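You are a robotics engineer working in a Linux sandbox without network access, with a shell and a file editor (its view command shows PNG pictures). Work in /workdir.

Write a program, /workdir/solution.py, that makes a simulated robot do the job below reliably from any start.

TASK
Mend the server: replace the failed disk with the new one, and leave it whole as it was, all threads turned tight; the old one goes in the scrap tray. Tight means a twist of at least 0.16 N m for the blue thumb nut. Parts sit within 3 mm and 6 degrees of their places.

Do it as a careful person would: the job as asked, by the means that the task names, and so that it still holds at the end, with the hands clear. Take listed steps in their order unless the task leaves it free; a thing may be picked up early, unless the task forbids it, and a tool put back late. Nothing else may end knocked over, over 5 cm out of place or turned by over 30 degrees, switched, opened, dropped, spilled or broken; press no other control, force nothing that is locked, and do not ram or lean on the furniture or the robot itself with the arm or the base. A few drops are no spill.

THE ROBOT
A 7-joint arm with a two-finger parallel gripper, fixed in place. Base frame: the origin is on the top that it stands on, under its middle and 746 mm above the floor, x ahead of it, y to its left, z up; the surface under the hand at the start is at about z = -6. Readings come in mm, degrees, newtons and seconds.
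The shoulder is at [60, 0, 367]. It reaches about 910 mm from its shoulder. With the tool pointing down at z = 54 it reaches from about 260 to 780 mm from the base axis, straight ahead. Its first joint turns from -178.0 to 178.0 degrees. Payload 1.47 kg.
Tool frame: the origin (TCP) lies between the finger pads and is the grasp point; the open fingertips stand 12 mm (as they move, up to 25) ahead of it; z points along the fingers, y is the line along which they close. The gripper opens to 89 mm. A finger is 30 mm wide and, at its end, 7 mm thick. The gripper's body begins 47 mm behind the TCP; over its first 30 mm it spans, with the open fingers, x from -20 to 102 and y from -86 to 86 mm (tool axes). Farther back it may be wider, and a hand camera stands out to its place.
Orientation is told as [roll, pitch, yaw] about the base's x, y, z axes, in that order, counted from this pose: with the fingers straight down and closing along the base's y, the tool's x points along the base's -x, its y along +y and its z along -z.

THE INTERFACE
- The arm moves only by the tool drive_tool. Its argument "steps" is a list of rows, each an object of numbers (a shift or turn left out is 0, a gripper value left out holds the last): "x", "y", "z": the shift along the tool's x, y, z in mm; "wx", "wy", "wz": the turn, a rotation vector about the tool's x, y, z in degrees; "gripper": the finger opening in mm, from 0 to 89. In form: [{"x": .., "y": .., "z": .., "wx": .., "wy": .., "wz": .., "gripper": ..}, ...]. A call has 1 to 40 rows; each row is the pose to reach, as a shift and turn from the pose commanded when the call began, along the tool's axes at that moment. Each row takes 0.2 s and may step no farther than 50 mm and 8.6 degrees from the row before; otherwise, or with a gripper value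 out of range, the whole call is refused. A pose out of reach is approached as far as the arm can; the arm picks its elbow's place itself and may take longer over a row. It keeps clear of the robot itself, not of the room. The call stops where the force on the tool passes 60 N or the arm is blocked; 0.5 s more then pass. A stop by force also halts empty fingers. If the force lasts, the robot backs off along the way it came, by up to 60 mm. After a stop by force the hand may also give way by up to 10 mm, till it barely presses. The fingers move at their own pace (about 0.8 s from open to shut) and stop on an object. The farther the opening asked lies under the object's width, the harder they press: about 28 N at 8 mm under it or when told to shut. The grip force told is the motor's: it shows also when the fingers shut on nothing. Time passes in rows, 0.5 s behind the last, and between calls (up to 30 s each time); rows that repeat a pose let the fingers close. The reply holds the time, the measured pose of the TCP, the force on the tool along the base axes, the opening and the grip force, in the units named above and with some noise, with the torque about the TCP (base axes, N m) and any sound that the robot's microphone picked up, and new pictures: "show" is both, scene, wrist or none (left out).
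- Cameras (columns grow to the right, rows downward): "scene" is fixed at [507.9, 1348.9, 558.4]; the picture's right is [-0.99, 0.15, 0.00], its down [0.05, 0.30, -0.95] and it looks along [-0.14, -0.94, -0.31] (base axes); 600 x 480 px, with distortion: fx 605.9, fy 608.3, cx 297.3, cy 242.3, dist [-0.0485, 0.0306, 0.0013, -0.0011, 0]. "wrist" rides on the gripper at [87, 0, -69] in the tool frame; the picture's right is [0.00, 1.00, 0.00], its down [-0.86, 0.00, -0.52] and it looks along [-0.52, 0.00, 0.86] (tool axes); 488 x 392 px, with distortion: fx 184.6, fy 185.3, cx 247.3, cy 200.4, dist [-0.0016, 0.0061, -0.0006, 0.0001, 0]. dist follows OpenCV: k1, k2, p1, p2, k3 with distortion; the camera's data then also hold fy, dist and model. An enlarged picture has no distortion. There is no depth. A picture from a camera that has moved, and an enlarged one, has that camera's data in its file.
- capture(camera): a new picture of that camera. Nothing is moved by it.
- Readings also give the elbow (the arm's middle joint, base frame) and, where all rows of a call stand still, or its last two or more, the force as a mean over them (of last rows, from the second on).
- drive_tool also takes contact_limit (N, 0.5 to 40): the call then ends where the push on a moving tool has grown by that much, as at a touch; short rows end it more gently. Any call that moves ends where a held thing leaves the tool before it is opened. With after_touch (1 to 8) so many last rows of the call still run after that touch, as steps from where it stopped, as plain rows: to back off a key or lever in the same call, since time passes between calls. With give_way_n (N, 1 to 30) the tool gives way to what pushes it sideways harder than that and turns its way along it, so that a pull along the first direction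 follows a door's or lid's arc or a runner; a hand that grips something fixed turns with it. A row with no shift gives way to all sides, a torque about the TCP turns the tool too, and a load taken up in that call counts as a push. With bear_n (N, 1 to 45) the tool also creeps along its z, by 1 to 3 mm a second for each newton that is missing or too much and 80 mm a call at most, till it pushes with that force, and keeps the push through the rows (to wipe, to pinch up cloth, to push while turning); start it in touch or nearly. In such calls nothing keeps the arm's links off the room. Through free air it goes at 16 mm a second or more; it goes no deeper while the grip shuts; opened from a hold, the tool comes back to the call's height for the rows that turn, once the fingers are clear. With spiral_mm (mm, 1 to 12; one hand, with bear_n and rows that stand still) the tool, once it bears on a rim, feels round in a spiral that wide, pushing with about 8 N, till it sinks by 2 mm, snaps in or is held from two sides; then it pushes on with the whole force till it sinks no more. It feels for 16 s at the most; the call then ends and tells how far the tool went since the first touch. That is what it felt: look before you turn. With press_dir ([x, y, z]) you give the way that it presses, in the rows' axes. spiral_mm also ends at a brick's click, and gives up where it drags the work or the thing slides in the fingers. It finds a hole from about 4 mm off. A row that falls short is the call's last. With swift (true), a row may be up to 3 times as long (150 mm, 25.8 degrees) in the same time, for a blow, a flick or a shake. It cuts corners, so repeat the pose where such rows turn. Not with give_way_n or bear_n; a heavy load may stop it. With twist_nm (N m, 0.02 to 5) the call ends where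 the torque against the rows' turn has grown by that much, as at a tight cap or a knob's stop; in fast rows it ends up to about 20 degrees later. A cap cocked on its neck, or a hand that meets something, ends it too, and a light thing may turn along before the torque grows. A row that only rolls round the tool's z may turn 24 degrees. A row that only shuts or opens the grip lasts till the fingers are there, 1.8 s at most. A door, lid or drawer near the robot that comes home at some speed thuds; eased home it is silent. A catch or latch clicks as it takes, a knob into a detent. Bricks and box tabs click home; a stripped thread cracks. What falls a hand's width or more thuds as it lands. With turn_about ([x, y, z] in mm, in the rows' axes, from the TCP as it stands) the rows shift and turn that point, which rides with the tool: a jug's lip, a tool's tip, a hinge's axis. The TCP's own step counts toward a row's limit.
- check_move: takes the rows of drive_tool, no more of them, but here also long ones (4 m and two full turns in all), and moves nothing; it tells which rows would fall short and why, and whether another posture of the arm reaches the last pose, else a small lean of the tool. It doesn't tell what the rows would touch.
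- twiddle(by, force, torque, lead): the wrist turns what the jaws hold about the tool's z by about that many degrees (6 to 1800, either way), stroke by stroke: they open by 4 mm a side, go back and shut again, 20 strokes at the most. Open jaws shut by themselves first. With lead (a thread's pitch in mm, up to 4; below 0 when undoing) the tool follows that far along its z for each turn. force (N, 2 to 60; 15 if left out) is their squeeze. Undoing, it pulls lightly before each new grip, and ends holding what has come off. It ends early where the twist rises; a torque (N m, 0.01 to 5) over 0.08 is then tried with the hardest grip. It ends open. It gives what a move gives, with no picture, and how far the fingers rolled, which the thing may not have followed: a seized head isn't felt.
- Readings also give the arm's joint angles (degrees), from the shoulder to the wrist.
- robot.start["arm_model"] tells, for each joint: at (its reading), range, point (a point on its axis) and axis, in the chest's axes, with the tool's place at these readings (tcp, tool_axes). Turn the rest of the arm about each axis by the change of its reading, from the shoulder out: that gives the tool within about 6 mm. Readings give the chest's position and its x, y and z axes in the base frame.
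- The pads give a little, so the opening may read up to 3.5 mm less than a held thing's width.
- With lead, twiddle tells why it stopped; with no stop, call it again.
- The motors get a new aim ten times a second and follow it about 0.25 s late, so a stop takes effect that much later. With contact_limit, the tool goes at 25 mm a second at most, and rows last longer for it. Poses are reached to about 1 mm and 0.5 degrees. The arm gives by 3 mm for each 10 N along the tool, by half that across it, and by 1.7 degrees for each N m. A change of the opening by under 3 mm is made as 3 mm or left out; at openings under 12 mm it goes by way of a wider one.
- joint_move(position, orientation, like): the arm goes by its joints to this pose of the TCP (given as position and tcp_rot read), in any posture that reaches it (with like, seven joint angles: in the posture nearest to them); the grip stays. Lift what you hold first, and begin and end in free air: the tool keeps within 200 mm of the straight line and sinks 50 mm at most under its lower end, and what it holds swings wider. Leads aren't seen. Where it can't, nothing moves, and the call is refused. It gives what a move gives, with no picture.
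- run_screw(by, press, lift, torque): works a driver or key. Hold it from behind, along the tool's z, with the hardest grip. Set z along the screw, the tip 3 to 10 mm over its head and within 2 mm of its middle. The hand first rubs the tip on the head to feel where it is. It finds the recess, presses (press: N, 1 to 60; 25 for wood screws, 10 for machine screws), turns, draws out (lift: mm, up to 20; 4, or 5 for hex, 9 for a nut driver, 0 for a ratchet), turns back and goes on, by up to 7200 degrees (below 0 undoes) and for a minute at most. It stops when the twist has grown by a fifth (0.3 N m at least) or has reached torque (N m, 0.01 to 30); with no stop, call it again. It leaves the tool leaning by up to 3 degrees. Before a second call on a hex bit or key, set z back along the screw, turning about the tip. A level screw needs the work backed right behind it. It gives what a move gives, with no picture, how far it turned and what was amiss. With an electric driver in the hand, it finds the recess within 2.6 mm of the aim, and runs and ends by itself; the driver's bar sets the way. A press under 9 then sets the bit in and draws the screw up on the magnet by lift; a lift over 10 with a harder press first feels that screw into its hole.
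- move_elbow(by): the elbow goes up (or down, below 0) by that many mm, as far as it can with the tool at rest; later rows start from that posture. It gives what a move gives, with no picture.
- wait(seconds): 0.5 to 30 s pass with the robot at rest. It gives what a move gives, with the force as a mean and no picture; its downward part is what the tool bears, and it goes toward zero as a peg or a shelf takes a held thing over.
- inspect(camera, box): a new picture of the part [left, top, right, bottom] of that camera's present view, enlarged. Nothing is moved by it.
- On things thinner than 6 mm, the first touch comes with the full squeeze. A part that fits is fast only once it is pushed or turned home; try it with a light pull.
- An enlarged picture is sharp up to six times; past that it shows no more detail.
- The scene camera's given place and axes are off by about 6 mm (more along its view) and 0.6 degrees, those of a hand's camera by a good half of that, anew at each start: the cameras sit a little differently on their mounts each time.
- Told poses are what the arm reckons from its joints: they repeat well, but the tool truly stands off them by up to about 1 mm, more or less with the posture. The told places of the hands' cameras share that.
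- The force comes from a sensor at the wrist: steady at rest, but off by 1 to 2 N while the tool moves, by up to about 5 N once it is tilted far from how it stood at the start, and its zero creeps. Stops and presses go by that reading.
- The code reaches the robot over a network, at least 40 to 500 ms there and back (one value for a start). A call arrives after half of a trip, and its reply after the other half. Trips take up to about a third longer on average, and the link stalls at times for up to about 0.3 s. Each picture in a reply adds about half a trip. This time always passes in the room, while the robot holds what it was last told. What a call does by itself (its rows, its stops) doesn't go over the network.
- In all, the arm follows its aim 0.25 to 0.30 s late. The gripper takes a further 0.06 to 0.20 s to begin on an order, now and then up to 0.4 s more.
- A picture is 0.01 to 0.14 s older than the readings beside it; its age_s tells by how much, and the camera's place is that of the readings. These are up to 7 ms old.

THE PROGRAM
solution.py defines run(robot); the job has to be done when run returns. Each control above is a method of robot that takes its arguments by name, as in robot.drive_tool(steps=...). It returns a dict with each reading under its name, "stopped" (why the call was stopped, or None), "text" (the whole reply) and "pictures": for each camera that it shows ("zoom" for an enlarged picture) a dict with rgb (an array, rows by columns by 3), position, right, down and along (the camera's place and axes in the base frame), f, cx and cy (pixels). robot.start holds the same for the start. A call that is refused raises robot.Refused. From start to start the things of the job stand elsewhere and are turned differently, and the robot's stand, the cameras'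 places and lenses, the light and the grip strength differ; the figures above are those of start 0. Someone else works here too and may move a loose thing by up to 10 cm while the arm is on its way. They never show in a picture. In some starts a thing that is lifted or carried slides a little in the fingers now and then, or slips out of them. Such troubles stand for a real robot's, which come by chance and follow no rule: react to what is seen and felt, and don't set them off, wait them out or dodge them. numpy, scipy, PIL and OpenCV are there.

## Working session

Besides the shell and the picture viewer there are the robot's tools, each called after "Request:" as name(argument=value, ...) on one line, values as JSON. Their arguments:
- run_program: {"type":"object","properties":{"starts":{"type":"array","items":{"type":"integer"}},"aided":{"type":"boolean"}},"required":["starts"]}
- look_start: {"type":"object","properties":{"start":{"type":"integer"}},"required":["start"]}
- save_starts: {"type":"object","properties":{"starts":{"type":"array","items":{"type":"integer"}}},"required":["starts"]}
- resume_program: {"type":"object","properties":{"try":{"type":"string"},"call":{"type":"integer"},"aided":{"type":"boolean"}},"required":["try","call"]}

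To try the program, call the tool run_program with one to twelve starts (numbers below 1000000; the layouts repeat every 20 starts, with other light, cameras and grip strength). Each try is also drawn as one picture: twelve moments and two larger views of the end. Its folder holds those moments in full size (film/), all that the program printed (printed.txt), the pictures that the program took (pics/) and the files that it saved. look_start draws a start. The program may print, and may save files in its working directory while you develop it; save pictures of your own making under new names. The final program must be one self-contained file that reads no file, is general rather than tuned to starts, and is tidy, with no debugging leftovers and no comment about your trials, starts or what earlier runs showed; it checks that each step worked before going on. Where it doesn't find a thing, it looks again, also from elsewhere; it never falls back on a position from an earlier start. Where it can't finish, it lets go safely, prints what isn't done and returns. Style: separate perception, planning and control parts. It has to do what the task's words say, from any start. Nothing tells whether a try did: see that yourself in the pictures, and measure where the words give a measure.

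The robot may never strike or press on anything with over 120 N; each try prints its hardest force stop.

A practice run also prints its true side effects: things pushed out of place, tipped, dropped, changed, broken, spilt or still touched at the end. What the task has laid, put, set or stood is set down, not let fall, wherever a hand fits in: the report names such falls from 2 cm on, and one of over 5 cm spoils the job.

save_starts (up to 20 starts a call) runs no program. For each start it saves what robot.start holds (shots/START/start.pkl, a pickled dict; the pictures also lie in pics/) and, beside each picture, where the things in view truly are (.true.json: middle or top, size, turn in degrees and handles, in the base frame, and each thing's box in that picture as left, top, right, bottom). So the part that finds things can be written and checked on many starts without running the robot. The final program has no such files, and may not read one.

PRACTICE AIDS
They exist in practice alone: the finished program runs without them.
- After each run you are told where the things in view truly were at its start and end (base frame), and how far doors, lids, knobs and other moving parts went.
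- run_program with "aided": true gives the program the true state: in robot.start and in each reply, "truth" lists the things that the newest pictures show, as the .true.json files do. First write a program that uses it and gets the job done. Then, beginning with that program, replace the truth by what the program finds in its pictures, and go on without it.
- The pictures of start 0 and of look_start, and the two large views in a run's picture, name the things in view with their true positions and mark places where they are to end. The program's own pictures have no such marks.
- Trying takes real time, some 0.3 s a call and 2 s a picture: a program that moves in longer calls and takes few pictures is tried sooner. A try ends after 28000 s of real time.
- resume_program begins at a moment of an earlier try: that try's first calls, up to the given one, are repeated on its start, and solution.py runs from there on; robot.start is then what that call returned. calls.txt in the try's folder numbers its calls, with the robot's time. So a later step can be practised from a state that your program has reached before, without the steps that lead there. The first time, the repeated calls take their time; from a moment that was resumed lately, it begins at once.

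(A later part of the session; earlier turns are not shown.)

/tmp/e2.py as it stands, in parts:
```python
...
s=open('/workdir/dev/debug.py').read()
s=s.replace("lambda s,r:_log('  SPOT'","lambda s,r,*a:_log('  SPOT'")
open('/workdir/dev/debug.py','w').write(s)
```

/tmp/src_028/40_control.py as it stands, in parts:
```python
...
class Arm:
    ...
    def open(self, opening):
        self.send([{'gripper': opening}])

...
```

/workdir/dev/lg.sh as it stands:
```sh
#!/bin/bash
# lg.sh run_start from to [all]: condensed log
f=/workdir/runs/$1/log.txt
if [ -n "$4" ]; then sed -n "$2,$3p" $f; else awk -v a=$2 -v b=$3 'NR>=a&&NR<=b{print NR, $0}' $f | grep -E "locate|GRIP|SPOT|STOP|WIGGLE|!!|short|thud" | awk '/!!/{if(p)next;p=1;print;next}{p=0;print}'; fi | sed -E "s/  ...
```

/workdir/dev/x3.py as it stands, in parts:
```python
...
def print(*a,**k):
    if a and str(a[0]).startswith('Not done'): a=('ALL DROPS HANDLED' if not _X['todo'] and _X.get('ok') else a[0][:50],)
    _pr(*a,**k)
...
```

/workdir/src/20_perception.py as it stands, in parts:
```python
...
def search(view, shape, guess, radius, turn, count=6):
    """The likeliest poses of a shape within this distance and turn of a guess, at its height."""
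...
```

```bash
cd /workdir && for s in 1 2 4 5 6 7; do echo == $s; grep -n "> drag" runs/029_start$s/log.txt | wc -l; done | tr '\n' ' '; for p in "2 1 17" "7 1 17" "6 1 8"; do set -- $p; n=$(grep -n "> drag" runs/029_start$1/log.txt | sed -n "$2p" | cut -d: -f1); echo == $1; grep -n "among" runs/029_start$1/log.txt | awk -F: -v n=$n '$1<n' | tail -1 | cut -c1-110 | sed 's/  */ /g'; dev/lg.sh 029_start$1 $n $((n+140)) all | grep -E "send|among" | sed 's/ j .* \(STOP\|$\)/ \1/; s/press_dir[^]]*\]//' | head -$3; done
```

```text
== 1 3 == 2 37 == 4 5 == 5 22 == 6 19 == 7 16 == 2
97: 201.2 locate_among v020 first thumb nut sup 0.99 at [192. -6.5 12.3 8.8 90.6] d [ 0.95 0.46 1
 207 send 19 {x: 1, wz: 135.0} -> [199 -5 212 -134 179] F [0, -0, 0] g 0 
 213 send 26 {z: 125.6} {cl: 8} -> [199 -6 85 -134 179] F [0, -0, 0] g 0 
 218 send 25 {z: 50.0} {cl: 3} -> [199 -6 45 -134 179] F [0, -0, -0] g 0 
 220 send 9 {x: 12, y: 12.8} {bear_n: 5, , cl: 20} -> [182 -8 47 -134 179] F [-0, -2, 6] g 0 j 2 59 -23 78 26 48
 223 send 10 {z: -50.0} {cl: 15} -> [181 -5 93 -134 179] F [0, -0, 0] g 0 
 225 send 6 {y: -0, z: -115.0} -> [181 -5 207 -134 179] F [-0, -0, 0] g 0 
 229 send 19 {x: -1, y: 3, wz: -134.9} -> [180 -2 207 0 179] F [0, -0, 0] g 32 
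 229 among v021 first thumb nut sup 0.36 at [192 -6 16 7 92] 0.2s
 232 send 6 {z: -110.7} -> [180 -3 318 -0 179] F [0, -0, 0] g 32 
 233 send 5 {x: -18, y: -66, z: -7, wx: -1, wy: 14, wz: 9.5} -> [162 64 325 -9 166] F [0, -0, -0] g 88 
 235 send 5 {x: -111, y: -1, z: -27, wy: 16.7} -> [49 84 325 -9 149] F [0, -1, 0] g 88 
 238 send 7 {x: 70, y: 197, z: 41, wx: -6, wy: -18, wz: 17.7} -> [96 -123 325 -28 168] F [-0, -0, 0] g 88 
 262 send 6 {x: -31, y: -193, z: -6, wx: 4, wy: 2, wz: -18.1} -> [161 61 325 -9 166 ] F [0, -0, 0] g 88 
 264 send 5 {x: -111, y: -1, z: -28, wy: 16.2} -> [48 83 325 -9 150 ] F [0, -0, 0] g 88 
 266 send 7 {x: 71, y: 196, z: 41, wx: -6, wy: -17, wz: 17.6} -> [96 -124 324 -28 167] F [-0, -0, 0] g 88 
 282 send 7 {x: -8, y: -145, z: 118, wx: 3, wy: -12, wz: -28.2} -> [180 -4 207 -0 179] F [0, -0, 0] g 33 
 282 among v028 first thumb nut sup 0.98 at [180 -7 -1 147 0] 0.1s
== 7
884: 1428.5 locate_among v156 clamp bar sup 0.95 at [ -13.1 78.8 0.4 -179.2 2.5] d [-0.18 -0.19 0
 1437 send 1 {z: -3.1} -> [-11 78 216 -0 179] F [0, 0, 0] g 35 
 1441 send 15 {x: -44, y: -14, wx: -11, wy: -11, wz: -89.5} -> [-56 93 216 89 165] F [-0, -0, 0] g 0 
 1447 send 28 {x: 35, z: 131.0} {cl: 8} -> [-56 94 80 89 165] F [0, 0, 0] g 0 
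 1453 send 25 {z: 50.0} {cl: 3} -> [-56 82 37 89 165] F [-0, -0, 0] g 0 
 1457 send 16 {y: -48.0} {bear_n: 5, , cl: 20} -> [-104 82 27 89 165] F [-0, -0, 0] g 0 
 1461 send 11 {z: -50.0} {cl: 15} -> [-104 95 75 89 165] F [-0, -0, -0] g 0 
 1463 send 7 {x: -36, z: -136.2} -> [-104 95 216 89 165] F [-0, 0, -0] g 0 
 1467 send 15 {x: -15, y: 43, z: 4, wx: 11, wy: 11, wz: 89.3} -> [-61 78 216 0 179] F [0, 0, -0] g 36 
 1468 send 1 {z: 3.1} {cl: 8} -> [-61 79 213 0 179] F [-0, -0, 0] g 36 
 1468 among v157 clamp bar sup 0.49 at [-53 78 1 -178 2] 0.5s
 1471 send 6 {z: -108.7} -> [-60 78 322 0 179] F [-0, 0, 0] g 36 
 1474 send 7 {x: 16, y: -61, z: -9, wx: 0, wy: 2, wz: -40.2} -> [-45 141 330 40 177] F [0, 0, 0] g 88 
 1477 send 6 {x: -175, y: -27, z: -8, wx: 1, wy: 24, wz: -4.6} -> [-196 47 331 45 152] F [-0, 0, -0] g 88 
 1481 send 8 {x: 66, y: 218, z: 33, wx: -8, wy: -21, wz: 27.4} -> [9 -53 331 16 174] F [0, -0, -0] g 88 
 1506 send 7 {x: 54, y: -187, z: 5, wx: 1, wy: -2, wz: -20.0} -> [8 142 330 36 177] F [-0, 0, -0] g 88 
 1509 send 7 {x: -199, y: -24, z: -10, wx: 1, wy: 27, wz: -3.9} -> [-167 41 330 40 150 ] F [-0, 0, 0] g 88 
 1512 send 8 {x: 86, y: 216, z: 49, wx: -8, wy: -22, wz: 24.7} -> [50 -57 331 14 173] F [0, 0, 0] g 88 
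== 6
876: 1284.3 locate_among v155 fan deck sup 0.99 at [ -3.7 -87.1 -0.8 179.5 0.1] d [-0.04 -0.01 0.17 -0
 1295 send 13 {y: 15, wz: 90.1} -> [-4 -102 212 -90 179] F [-0, 0, -0] g 0 
 1301 send 27 {z: 132.0} {cl: 8} -> [-3 -102 80 -90 179] F [-0, -0, -0] g 0 
 1307 send 25 {z: 50.0} {cl: 3} -> [-3 -102 36 -90 179] F [-0, -0, -0] g 0 
 1313 send 28 {y: 93.0} {bear_n: 5, , cl: 20} -> [-94 -103 36 -90 179] F [1, -0, 6] g 0 j -26 27 -4 141 10 12 4
 1316 send 11 {z: -50.0} {cl: 15} -> [-96 -102 84 -90 179] F [0, 0, -0] g 0 
 1318 send 6 {y: -0, z: -125.9} -> [-96 -102 210 -90 179] F [-0, -0, -0] g 0 
 1321 send 13 {x: -16, y: 1, wy: -0, wz: -90.1} -> [-97 -85 209 0 179] F [0, 0, -0] g 59 
 1321 among v156 fan deck sup 0.99 at [-94 -87 -0 178 0] 0.4s
```

```bash
cd /workdir && cat > dev/dr.py <<'E'
import re,sys
# dr.py run name: sequence of poses/actions of a part
L=open(f'/workdir/runs/{sys.argv[1]}/log.txt').read().split('\n'); name=sys.argv[2]; last=None; out=[]; on=False
def nums(s): return [round(float(x)) for x in s.split()]
for n,l in enumerate(L):
    if 'FORCED' in l: on=name in l
    if not on: continue
    m=re.search(r'locate_(among|anywhere) v(\d+) .*'+name+r'.* sup ([\d.]+) at \[(.*?)\]',l)
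    if m and float(m[3])>.62: last=f'v{m[2]}{nums(m[4])}'
    m=re.search(r'-> \[(.*?)\] F \[(.*?)\]',l)
    if m:
        at=nums(m[1])
        if 'bear_n' in l: out.append(f"{n} {last} DRAG {prev}->{at[:3]} F{nums(m[2].replace(',',''))}{' STOP' if 'STOP' in l else ''}")
        prev=at
    if '> grasp' in l: out.append(f'{n} {last} GRASP {l.split("grasp")[1][:6]} {prev}')
    if '> let_go' in l: out[-1]+=f' PUT {prev}'
    if '!!' in l and '!!' not in L[n-1] and 'FORCED' not in l: out.append(f'{n} {last} '+l[12:70])
a=int(sys.argv[4]) if len(sys.argv)>4 else 0
print('==',*sys.argv[1:3],len(out)); print('\n'.join(out[a:a+int(sys.argv[3])]).replace(', ',' '))
E
python3 dev/dr.py 029_start2 fan 6; python3 dev/dr.py 029_start2 clamp 4;  python3 dev/dr.py 029_start5 fan 4; python3 dev/dr.py 029_start6 clamp 4; python3 dev/dr.py 029_start7 clamp 5
```

```text
== 029_start2 fan 22
905 v159[-42 82 -1 1 0] DRAG [-42 86 40 90 165]->[-42 134 31] F[0 -1 0]
949 v167[-42 82 -1 1 0] DRAG [-42 86 40 90 165]->[-42 134 30] F[0 0 0]
993 v175[-42 82 -1 1 0] DRAG [-42 86 40 90 165]->[-42 134 30] F[0 0 0]
1037 v183[-42 82 -1 1 0] DRAG [-42 86 40 90 165]->[-42 134 31] F[0 0 0]
1081 v191[-42 81 -1 1 0] DRAG [-42 86 40 90 165]->[-42 133 31] F[0 -1 0]
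1125 v199[-42 81 -1 1 0] DRAG [-42 86 40 90 165]->[-42 133 31] F[0 0 0]
== 029_start2 clamp 21
1781 v312[32 -83 2 0 2] DRAG [33 -79 36 -90 165]->[-44 -78 34] F[3 -1 4]
1831 v317[15 -85 4 180 3] DRAG [14 -81 36 -90 165]->[-49 -81 36] F[2 -1 4]
1881 v324[15 -85 5 180 3] DRAG [15 -81 36 -90 165]->[-49 -80 35] F[1 -1 4]
1931 v331[15 -85 4 180 3] DRAG [16 -81 36 -90 165]->[-49 -81 35] F[0 -2 1]
== 029_start5 fan 22
387 v065[-8 89 -1 -1 0] DRAG [-8 105 37 90 180]->[-7 139 37] F[0 0 4]
425 v073[-7 98 -1 -1 0] DRAG [-4 100 40 -135 165]->[-98 100 34] F[0 0 -1]
463 v081[-7 98 -1 -1 0] DRAG [-7 115 37 0 180]->[-100 116 33] F[0 0 -1]
501 v089[-7 98 -1 -1 0] DRAG [-4 100 40 -135 165]->[-98 100 36] F[0 0 -1]
== 029_start6 clamp 21
1056 v176[-47 77 0 -180 4] DRAG [-48 81 36 90 165]->[-47 114 27] F[0 0 0]
1107 v181[-47 77 5 -180 6] DRAG [-48 79 36 90 165]->[-48 113 28] F[-1 1 3]
1158 v188[-48 77 5 -180 7] DRAG [-47 81 36 90 165]->[-47 99 32] F[-2 0 2]
1209 v195[-47 77 5 -180 5] DRAG [-47 80 36 90 165]->[-48 114 26] F[0 0 0]
== 029_start7 clamp 18
917 v156[-13 79 0 -179 2] DRAG [-56 82 37 90 165]->[-104 82 27] F[0 0 0]
970 v161[-13 79 4 -178 6] DRAG [-57 81 37 90 165]->[-25 81 37] F[-1 3 4]
1023 v168[-13 79 5 -178 4] DRAG [-58 81 37 90 165]->[-10 82 37] F[-1 2 3]
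1076 v175[-13 79 5 -178 6] DRAG [-58 82 37 90 165]->[-25 82 36] F[-1 2 4]
1129 v182[-13 79 5 -178 4] DRAG [-58 81 37 90 165]->[-10 82 37] F[0 4 6]
```

```bash
cd /workdir && for s in 0 1 2 3 4 5 6 7; do for w in first second; do python3 dev/dr.py 029_start$s $w 5; done; done
```

```text
== 029_start0 first 2
108 v023[179 -7 -1 143 0] GRASP  first [179 -7 26 -37 180] PUT [170 -6 26 0 180]
166 v026[171 -6 0 180 0] GRASP  secon [57 0 185 51 180]
== 029_start0 second 3
216 v040[-22 -34 148 36 0] make_room Trouble('there is no way to grip the second thum
240 v042[-22 -34 148 36 0] make_room Trouble('there is no way to grip the second thum
264 v044[-22 -34 148 36 0] make_room Trouble('there is no way to grip the second thum
== 029_start1 first 7
108 v022[-109 85 14 78 180] GRASP  first [-114 86 30 -12 150] PUT [-12 -245 23 -45 150]
145 v028[-9 -250 6 45 180] GRASP  first [-21 -262 18 45 120] PUT [-294 6 29 0 149]
183 v034[-309 11 12 0 90] GRASP  first [-335 11 28 -180 150]
188 v034[-309 11 12 0 90] lift Trouble('stopped in row 6: the held thing left the to
219 v038[-309 14 12 0 90] GRASP  first [-334 14 28 180 150] PUT [-160 95 24 0 120]
== 029_start1 second 4
372 v066[30 -88 -1 -108 0] GRASP  secon [29 -92 30 -108 150] PUT [-294 1 31 0 148]
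410 v072[-298 1 0 0 0] GRASP  secon [-298 1 26 90 180] PUT [-200 88 26 0 180]
449 v075[-201 88 0 -90 0] GRASP  hood [0 0 174 0 180] PUT [-216 8 92 0 180]
490 v075[-201 88 0 -90 0] GRASP  fan d [-1 0 156 0 180]
== 029_start2 first 3
108 v020[192 -6 12 9 91] DRAG [199 -6 45 -135 180]->[183 -9 47] F[-1 -2 6]
138 v030[181 -8 -1 148 0] GRASP  first [180 -8 25 -32 180] PUT [171 -6 25 0 180]
196 v033[171 -6 0 -180 0] GRASP  secon [57 1 184 52 180]
== 029_start2 second 20
242 v048[-51 38 162 10 180] GRASP  secon [-51 38 174 9 180] PUT [113 178 18 0 180]
278 v054[112 178 7 0 180] GRASP  secon [96 178 19 0 120] PUT [20 178 21 -1 149]
315 v060[9 177 4 180 90] GRASP  secon [21 177 20 0 150] PUT [22 178 21 0 150]
350 v066[8 177 4 0 90] GRASP  secon [20 177 21 0 150] PUT [19 178 21 0 150]
388 v072[7 177 4 0 90] GRASP  secon [20 177 20 0 150] PUT [20 178 21 -1 150]
== 029_start3 first 4
112 v020[187 -8 11 -2 90] DRAG [196 -8 46 -135 180]->[185 -22 49] F[1 -1 7]
114 v020[187 -8 11 -2 90] drag Trouble('the arm fell short of its aim')
154 v031[176 -15 -1 145 0] GRASP  first [177 -14 26 -35 180] PUT [171 -6 26 0 179]
217 v034[171 -6 0 180 0] GRASP  secon [57 -1 184 51 180]
== 029_start3 second 3
264 v047[-34 -12 160 32 90] make_room Trouble('there is no way to grip the second thum
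288 v049[-34 -12 160 32 90] make_room Trouble('there is no way to grip the second thum
312 v051[-34 -12 160 32 90] make_room Trouble('there is no way to grip the second thum
== 029_start4 first 7
106 v022[-184 105 13 54 180] GRASP  first [-184 104 24 54 180] PUT [112 -177 19 0 180]
140 v028[111 -177 9 0 179] GRASP  first [95 -177 21 0 121] PUT [-295 7 28 0 150]
180 v034[-307 5 10 -1 90] reach_for Trouble('the fingers met something on their way 
206 v038[-307 4 10 -1 90] GRASP  first [-294 4 28 -1 149] PUT [-294 7 28 -1 150]
242 v044[-307 7 10 0 90] reach_for Trouble('the fingers met something on their way 
== 029_start4 second 3
364 v064[23 -27 148 -7 0] GRASP  secon [23 -27 175 83 180] PUT [-144 89 26 0 180]
402 v067[-144 89 0 -90 0] GRASP  hood [0 0 174 0 180] PUT [-1 -192 84 0 180]
440 v067[-144 89 0 -90 0] GRASP  fan d [0 0 157 0 180]
== 029_start5 first 2
117 v023[166 -8 -1 -22 0] GRASP  first [166 -8 25 -22 180] PUT [170 -8 25 0 180]
176 v026[170 -8 0 0 0] GRASP  secon [58 0 186 51 180]
== 029_start5 second 5
223 v039[58 -62 14 -170 179] make_room Trouble('there is no way to grip the second thum
247 v041[58 -62 15 -170 179] make_room Trouble('there is no way to grip the second thum
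271 v043[58 -62 15 -170 180] make_room Trouble('there is no way to grip the second thum
292 v043[58 -62 15 -170 180] GRASP  hood [0 0 175 0 180] PUT [178 73 91 0 180]
330 v043[58 -62 15 -170 180] GRASP  fan d [0 0 156 0 180]
== 029_start6 first 19
111 v022[223 -29 13 -46 180] GRASP  first [223 -29 24 -46 180] PUT [119 177 18 0 180]
145 v028[118 177 7 0 179] GRASP  first [103 177 18 0 120] PUT [18 176 21 0 150]
184 v034[8 173 4 0 90] GRASP  first [20 173 21 1 150] PUT [19 176 21 0 150]
220 v040[6 176 4 -1 90] GRASP  first [18 176 21 -1 150] PUT [19 177 21 0 150]
257 v046[7 177 4 0 90] GRASP  first [20 177 21 0 150] PUT [16 176 21 0 154]
== 029_start6 second 3
751 v127[49 -33 148 -43 0] GRASP  secon [50 -34 175 47 180] PUT [171 -7 26 0 180]
791 v130[170 -7 0 -90 0] GRASP  hood [0 0 174 0 180] PUT [179 -87 90 0 180]
830 v130[170 -7 0 -90 0] GRASP  fan d [0 0 156 0 180]
== 029_start7 first 2
106 v023[-146 93 -1 142 0] GRASP  first [-147 93 25 52 180] PUT [-148 94 25 0 180]
165 v026[-147 94 0 90 0] GRASP  secon [58 0 185 156 180]
== 029_start7 second 15
214 v039[-5 36 162 -154 180] make_room Trouble('there is no way to grip the second thum
238 v043[-6 36 162 -154 180] GRASP  secon [-6 37 174 117 180] PUT [0 -185 19 -44 180]
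275 v049[-1 -184 7 45 180] GRASP  secon [-13 -195 18 45 120] PUT [-297 6 28 0 150]
312 v055[-308 2 10 0 90] GRASP  secon [-296 1 28 0 150] PUT [-295 6 28 0 150]
350 v061[-307 6 10 0 90] GRASP  secon [-295 6 28 0 150] PUT [-294 6 28 0 150]
```

```bash
cd /workdir; ls; wc -l src/*
```

```text
__pycache__
dev
pics
runs
shots
solution.py
src
start0
survey.py
   83 src/00_head.py
  279 src/10_shapes.py
  392 src/20_perception.py
  359 src/30_planning.py
  175 src/40_control.py
  738 src/50_job.py
 2026 total
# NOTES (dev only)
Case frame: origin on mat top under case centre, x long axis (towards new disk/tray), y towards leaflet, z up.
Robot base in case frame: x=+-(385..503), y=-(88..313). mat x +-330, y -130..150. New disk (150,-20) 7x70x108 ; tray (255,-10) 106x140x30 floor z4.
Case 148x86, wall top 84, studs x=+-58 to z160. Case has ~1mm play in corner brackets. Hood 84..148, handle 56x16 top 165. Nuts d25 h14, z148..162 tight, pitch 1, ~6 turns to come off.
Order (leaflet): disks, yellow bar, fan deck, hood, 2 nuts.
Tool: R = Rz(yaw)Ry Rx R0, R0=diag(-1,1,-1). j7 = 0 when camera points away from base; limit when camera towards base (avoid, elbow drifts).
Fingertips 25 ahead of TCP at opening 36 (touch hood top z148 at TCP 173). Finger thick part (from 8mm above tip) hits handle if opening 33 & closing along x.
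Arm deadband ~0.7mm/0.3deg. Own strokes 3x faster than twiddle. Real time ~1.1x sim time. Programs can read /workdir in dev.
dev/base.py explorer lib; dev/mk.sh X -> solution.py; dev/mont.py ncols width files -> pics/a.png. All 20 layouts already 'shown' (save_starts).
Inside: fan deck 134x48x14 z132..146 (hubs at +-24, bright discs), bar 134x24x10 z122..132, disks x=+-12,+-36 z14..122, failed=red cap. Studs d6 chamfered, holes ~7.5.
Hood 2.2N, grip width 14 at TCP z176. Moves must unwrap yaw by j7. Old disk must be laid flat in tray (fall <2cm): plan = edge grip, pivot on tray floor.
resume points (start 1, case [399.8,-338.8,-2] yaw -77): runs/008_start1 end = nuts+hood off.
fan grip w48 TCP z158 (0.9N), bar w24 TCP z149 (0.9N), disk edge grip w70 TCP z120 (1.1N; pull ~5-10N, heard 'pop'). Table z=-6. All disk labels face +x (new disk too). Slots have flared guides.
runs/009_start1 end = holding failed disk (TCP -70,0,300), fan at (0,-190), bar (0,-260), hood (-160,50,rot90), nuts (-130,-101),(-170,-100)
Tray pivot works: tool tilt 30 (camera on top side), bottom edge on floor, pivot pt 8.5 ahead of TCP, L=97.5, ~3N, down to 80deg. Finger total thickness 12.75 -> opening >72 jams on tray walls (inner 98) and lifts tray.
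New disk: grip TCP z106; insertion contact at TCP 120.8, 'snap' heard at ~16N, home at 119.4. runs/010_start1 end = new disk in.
Start 1 has random slips (hood slipped out once at lift). Bar/fan go on studs fine with 1mm offset. runs/011_start1 call 429 = bar+fan back, hood just gripped on mat.
Without hood, nut slid down the stud w/o engaging thread.
Replays (resume) are NOT deterministic unless cached; slips seen right at lift-off (fan, hood stayed near place).
```

```bash
cd /workdir; cat src/00_head* src/10_shapes*
```

```text
"""Mend the server: open it, swap the failed disk for the new one, and close it again.

The file has five parts: geometry, the shapes of the things, perception, planning and
control.  Lengths are in mm and angles in degrees; a pose is a 4 x 4 matrix.
"""
from collections import namedtuple
from itertools import combinations, product

import cv2
import numpy as np
from scipy.optimize import least_squares
from scipy.spatial.transform import Rotation


class Trouble(Exception):
    """A step did not work out; it may be tried again."""


# ======================================================================================
# Geometry
# ======================================================================================

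def pose(x=0.0, y=0.0, z=0.0, rx=0.0, ry=0.0, rz=0.0):
    """The pose with this shift and this rotation vector."""
    result = np.eye(4)
    result[:3, :3] = Rotation.from_rotvec([rx, ry, rz], degrees=True).as_matrix()
    result[:3, 3] = x, y, z
    return result


def poses(steps):
    """Many poses at once, from rows of a shift and a rotation vector."""
    result = np.tile(np.eye(4), (len(steps), 1, 1))
    result[:, :3, :3] = Rotation.from_rotvec(steps[:, 3:], degrees=True).as_matrix()
    result[:, :3, 3] = steps[:, :3]
    return result


def inverse(frame):
    return np.linalg.inv(frame)


def offset(frame, other):
    """Shift and rotation vector that lead from one pose to the other, in the first one's axes."""
    step = inverse(frame) @ other
    return np.r_[step[:3, 3], Rotation.from_matrix(step[:3, :3]).as_rotvec(degrees=True)]


def carry(frame, points):
    """Points given in a frame, in the axes that the frame is given in."""
    return np.asarray(points, float) @ frame[:3, :3].T + frame[:3, 3]


def heading(frame):
    """Where the frame's x axis points, seen from above."""
    return np.degrees(np.arctan2(-frame[0, 1], frame[1, 1])) + (180 if frame[2, 2] < 0 else 0)


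def bearing(vector):
    return np.degrees(np.arctan2(vector[1], vector[0]))


def lean(frame):
    """How far the frame's z axis is from pointing up."""
    return np.degrees(np.arccos(np.clip(frame[2, 2], -1, 1)))


def upright(frame):
    return pose(*frame[:3, 3], rz=heading(frame))


def raised(frame, by):
    return pose(z=by) @ frame


def wrap(angle, period=360.0):
    return (angle + period / 2) % period - period / 2


def unit(vectors):
    return vectors / (np.linalg.norm(vectors, axis=-1, keepdims=True) + 1e-12)


# ======================================================================================
# Shapes: what the things look like.  Each has its origin under its middle, z up.
# ======================================================================================

# How the colour (r, g, b) changes on crossing an edge inward.
ANY = (0.0, 0.0, 0.0)
LIGHTER = (0.58, 0.58, 0.58)
DARKER = (-0.58, -0.58, -0.58)


class Shape:
    """Edges, coloured spots and solids of a thing, in its own frame."""

    def __init__(self, period=180, aliases=()):
        self.period = period                 # its outline is the same after this turn (0: round)
        self.aliases = aliases               # moves after which it looks much the same
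        self.edges = np.zeros((0, 12))       # point, direction, inward direction, colour change
        self.spots = []                      # (colour, points)
        self.solids = []                     # (low corner, high corner, is an upright cylinder)
        self.posts = []                      # cylinders whose outline shows: x, y, radius, z0, z1

    def add(self, points, along, inward, change):
        columns = np.broadcast_arrays(points, along, inward, change)
        self.edges = np.vstack([self.edges, np.hstack(columns)])

    def line(self, start, end, inward=(0, 0, 0), change=ANY, step=3.0):
        start, end = np.array(start, float), np.array(end, float)
        count = max(1, int(np.linalg.norm(end - start) / step))
        shares = (np.arange(count)[:, None] + 0.5) / count
        self.add(start + shares * (end - start), unit(end - start), inward, change)

    def rectangle(self, x, y, z, length, width, change=ANY, step=3.0):
        a, b = length / 2, width / 2
        for side in (-1, 1):
            self.line((x - a, y + side * b, z), (x + a, y + side * b, z), (0, -side, 0), change, step)
            self.line((x + side * a, y - b, z), (x + side * a, y + b, z), (-side, 0, 0), change, step)

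    def ring(self, x, y, z, radius, change=ANY, count=24):
        angle = np.arange(count) * 2 * np.pi / count
        out = np.c_[np.cos(angle), np.sin(angle), 0 * angle]
        self.add((x, y, z) + radius * out, np.cross((0, 0, 1), out), -out, change)

    def paint(self, colour, xs, ys, zs):
        self.spots.append((colour, np.array(list(product(xs, ys, zs)), float)))

    def box(self, x, y, length, width, z0, z1):
        low, high = (x - length / 2, y - width / 2, z0), (x + length / 2, y + width / 2, z1)
        self.solids.append((np.array(low), np.array(high), False))

    def walls(self, length, width, thickness, height):
        for side in (-1, 1):
            self.box(0, side * (width - thickness) / 2, length, thickness, 0, height)
            self.box(side * (length - thickness) / 2, 0, thickness, width, 0, height)

    def cylinder(self, x, y, radius, z0, z1):
        low, high = (x - radius, y - radius, z0), (x + radius, y + radius, z1)
        self.solids.append((np.array(low), np.array(high), True))

    def bounds(self):
        return (np.min([solid[0] for solid in self.solids], axis=0),
                np.max([solid[1] for solid in self.solids], axis=0))

    def middle(self):
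        return np.mean(self.bounds(), axis=0)

    def hull(self):
        """The box around the shape, as a shape."""
        shape = Shape()
        shape.solids = [(*self.bounds(), False)]
        return shape

    def edges_from(self, eye):
        """All edges, with the outlines of the cylinders as they show from this point."""
        outlines = Shape()
        for x, y, radius, z0, z1 in self.posts:
            toward = np.array([eye[0] - x, eye[1] - y, 0.0])
            near = radius / max(np.linalg.norm(toward), 1.01 * radius)
            for side in (-1, 1):
                out = near * unit(toward) + side * np.sqrt(1 - near ** 2) * np.cross((0, 0, 1), unit(toward))
                outlines.line((x, y, z0) + radius * out, (x, y, z1) + radius * out, step=1.5)
        return np.vstack([self.edges, outlines.edges])

    def hides(self, points, eye, margin):
        """Which points the solids, grown by the margin, hide from the eye."""
        ray = eye - points + 1e-9
        hidden = np.zeros(len(points), bool)
        for low, high, is_round in self.solids:
            ends = (low - margin - points) / ray, (high + margin - points) / ray
            enter, leave = np.minimum(*ends).max(1).clip(0), np.maximum(*ends).min(1).clip(None, 1)
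            if is_round:
                start, flat = points[:, :2] - (low + high)[:2] / 2, ray[:, :2]
                square = (flat ** 2).sum(1)
                middle = -(start * flat).sum(1) / square
                miss = ((start + middle[:, None] * flat) ** 2).sum(1)
                half = np.sqrt((((high[0] - low[0]) / 2 + margin) ** 2 - miss).clip(0) / square)
                enter, leave = np.maximum(enter, middle - half), np.minimum(leave, middle + half)
            hidden |= enter < leave
        return hidden


STUDS = (-58.0, 58.0)                        # along the server's x
SLOTS = (-36.0, -12.0, 12.0, 36.0)
STUD_TOP = 160.0
DISK_SEAT, BAR_SEAT, FAN_SEAT, HOOD_SEAT, NUT_SEAT = 14.0, 122.0, 132.0, 84.0, 148.0
NUT_HEIGHT, DISK_HEIGHT, MAT_HEIGHT = 14.0, 108.0, 6.0
FINGER_WIDTH = 30.0


def hood_shape():
    shape = Shape(aliases=[pose(x) for x in (-12, -6, 6, 12)])
    shape.walls(148, 86, 2, 64)
    shape.box(0, 0, 148, 86, 62, 64)
    shape.box(0, 0, 52, 14, 64, 81)
    shape.rectangle(0, 0, 64, 148, 86)
    shape.rectangle(0, 0, 0, 148, 86, step=5)
    for x, y in product((-74, 74), (-43, 43)):
        shape.line((x, y, 0), (x, y, 64), step=5)
    for x, y in product(np.arange(-45, 46, 6), (-26, 26)):
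        shape.rectangle(x, y, 64, 2.8, 20, DARKER, step=9)
    for x in STUDS:
        shape.ring(x, 0, 64, 3.25, DARKER, count=16)
    shape.paint('grey', (-68, -52, 52, 68), (-34, -22, 22, 34), [64])
    shape.paint('grey', (-50, 0, 50), (-20, 20), [0])
    return shape


def fan_shape():
    shape = Shape()
    shape.box(0, 0, 96, 48, 0, 14)
    shape.box(0, 0, 134, 24, 0, 14)
    for end, side, z in product((-1, 1), (-1, 1), (0, 14)):
        shape.line((end * 5, side * 24, z), (end * 43, side * 24, z))
        shape.line((end * 49, side * 12, z), (end * 65, side * 12, z))
        shape.line((end * 67, 0, z), (end * 67, side * 10, z), step=2)
    for end in (-1, 1):
        shape.ring(end * 24, 0, 14, 6.3, LIGHTER)
        shape.ring(end * 24, 0, 14, 8.45)
        for z in (0, 14):
            shape.ring(end * 24, 0, z, 21.85)
            shape.ring(end * 58, 0, z, 3.25, count=16)
        for side, way in product((-1, 1), repeat=2):     # the struts under the hub
            shape.line((end * 24 + 2 * way, 1.5 * side, 0), (end * 24 + 9 * way, 1.5 * side, 0),
                       (0, -side, 0), DARKER, step=2)
            shape.line((end * 24 + 1.5 * side, 2 * way, 0), (end * 24 + 1.5 * side, 9 * way, 0),
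                       (-side, 0, 0), DARKER, step=2)
    shape.paint('black', (-64, -50, 0, 50, 64), (-7, 7), (0, 14))
    shape.paint('black', (-36, -12, 12, 36), (-24, 24), [7])
    return shape


def bar_shape():
    shape = Shape()
    shape.box(0, 0, 134, 24, 2, 10)
    shape.box(0, 0, 96, 22, 0, 2)
    for z in (2, 10):
        for side in (-1, 1):
            shape.line((-65, side * 12, z), (65, side * 12, z), step=4)
            shape.line((side * 67, -10, z), (side * 67, 10, z), step=1.5)
            shape.ring(side * 58, 0, z, 3.25, count=16)
    shape.rectangle(0, 0, 0, 96, 22, DARKER)
    shape.paint('yellow', np.arange(-60, 61, 15), (-8, 8), [10])
    shape.paint('yellow', (-63, -53, 53, 63), (-8, 8), [2])
    shape.paint('grey', np.arange(-40, 41, 20), (-6, 6), [0])
    return shape


def nut_shape():
    """A knurled wheel on a collar."""
    shape = Shape(period=0, aliases=[pose(z=NUT_HEIGHT + 3, ry=180)])
    shape.cylinder(0, 0, 12.42, 3, NUT_HEIGHT)
    shape.cylinder(0, 0, 5.5, 0, 3)
    shape.ring(0, 0, NUT_HEIGHT, 12.42, count=50)
    shape.ring(0, 0, 3, 12.42, count=38)
    for z in (0, NUT_HEIGHT):
        shape.ring(0, 0, z, 2.8, count=24)
    shape.paint('blue', (-7, 7), (-7, 0, 7), (3, NUT_HEIGHT))
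    shape.paint('blue', (-8.8, 8.8), (-8.8, 8.8), (5, 8.5, 12))
    return shape


def disk_shape(colour, tint=ANY):
    """A disk with its light face toward x.  Cap and tags have a colour; the foot is keyed."""
    shape = Shape(aliases=[pose(rz=180)])
    shape.box(0, 0, 7, 70, 0, 107.7)
    for side, change in ((-1, tint), (1, DARKER)):
        shape.line((side * 3.5, -33, 107.7), (side * 3.5, 33, 107.7))
        shape.line((-2.7, side * 35, 107.7), (2.7, side * 35, 107.7), step=0.8)
        shape.line((side * 3.5, -33, 100), (side * 3.5, 33, 100), step=6)
        for way in (-1, 1):
            shape.line((way * 3.5, side * 35, 3), (way * 3.5, side * 35, 106), step=4)
            shape.line((side * 4.4, -21, 89 + 8 * way), (side * 4.4, 21, 89 + 8 * way), (0, 0, -way), change)
            shape.line((side * 4.4, 22 * way, 82), (side * 4.4, 22 * way, 96), (0, -way, 0), change)
    shape.line((3.5, -33, 4.3), (3.5, 33, 4.3), (0, 0, 1), LIGHTER)
    shape.line((3.5, -33, 0), (3.5, 33, 0), step=4)
    shape.line((-3.5, -22, 4), (-3.5, 11, 4))
    shape.line((-3.5, 13, 0), (-3.5, 33, 0))
    angle = np.radians(np.arange(-70, 71, 7))
    out = np.c_[0 * angle, np.sin(angle), -np.cos(angle)]
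    shape.add((-4.2, 0, 68.5) + 14.3 * out, np.cross((1, 0, 0), out), -out, LIGHTER)
    shape.paint(colour, [0], (-30, -22, 22, 30), [DISK_HEIGHT])
    shape.paint(colour, (-3.5, 3.5), np.arange(-28, 29, 8), [104])
    return shape


def failed_disk_shape():
    shape = disk_shape('red', (1, 0, 0))
    shape.paint('not red', (-3.5, 3.5), (-24, -8, 8, 24), (15, 40, 65))
    return shape


def tray_shape():
    shape = Shape()
    shape.walls(106, 140, 3, 30)
    shape.rectangle(0, 0, 30, 106, 140, step=4)
    shape.rectangle(0, 0, 30, 100, 134, step=8)
    shape.rectangle(0, 0, 0, 106, 140, step=8)
    shape.paint('red', (-46, 46), np.arange(-60, 61, 20), [30])
    return shape


def stud_shape(places=(0.0,), foot=NUT_SEAT + 2):
    shape = Shape(period=0)
    for x in places:
        shape.cylinder(x, 0, 2.55, 0, STUD_TOP - 1.1)
        shape.ring(x, 0, STUD_TOP, 1.48, count=16)
        shape.ring(x, 0, STUD_TOP - 1.1, 2.55, count=8)
        shape.posts.append((x, 0, 2.55, foot, STUD_TOP - 2))
    return shape


def case_shape():
    shape = stud_shape(STUDS, foot=125)
    shape.period = 180
    shape.walls(148, 86, 2.5, HOOD_SEAT)
    shape.box(0, 0, 158, 96, 0, 22)          # with the brackets that it stands in
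    shape.rectangle(0, 0, HOOD_SEAT, 148, 86)
    return shape


def mat_shape():
    shape = Shape()
    shape.box(0, 0, 660, 280, -MAT_HEIGHT, 0)
    shape.rectangle(0, 0, 0, 660, 280, step=12)
    shape.paint('green', np.arange(-315, 316, 70), (-125, 125), [0])
    return shape


def block_shape(*boxes):
    """Something that is only ever in the way."""
    shape = Shape()
    for box in boxes:
        shape.box(*box)
    return shape


def stand_shape():
    return block_shape((0, -31, 20, 18, 0, 28), (0, 31, 20, 18, 0, 28))


def hand_shape(opening, whole=True):
    """Fingers, knuckles and body in the tool's frame; the whole hand also has wrist and camera."""
    shape, tip = Shape(), fingertip(opening)
    inner, outer = opening / 2, 59 + opening / 3
    for side in (-1, 1):
        shape.box(0, side * (inner + 6.5), FINGER_WIDTH, 13, tip - 55, tip)
        shape.box(0, side * (inner + outer) / 2, 36, outer - inner, -95, tip - 44)
    shape.box(0, 0, 68, 112, -95, -47)
    if whole:
        shape.box(-10, 0, 104, 112, -215, -80)
        shape.box(0, 0, 200, 130, -310, -215)
        shape.box(72, 0, 76, 36, -138, -58)
    return shape


def fingertip(opening):
    """How far the fingertips stand ahead of the TCP."""
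    return float(np.interp(opening, (36, 48, 70, 89), (24, 23, 18, 12)))
```

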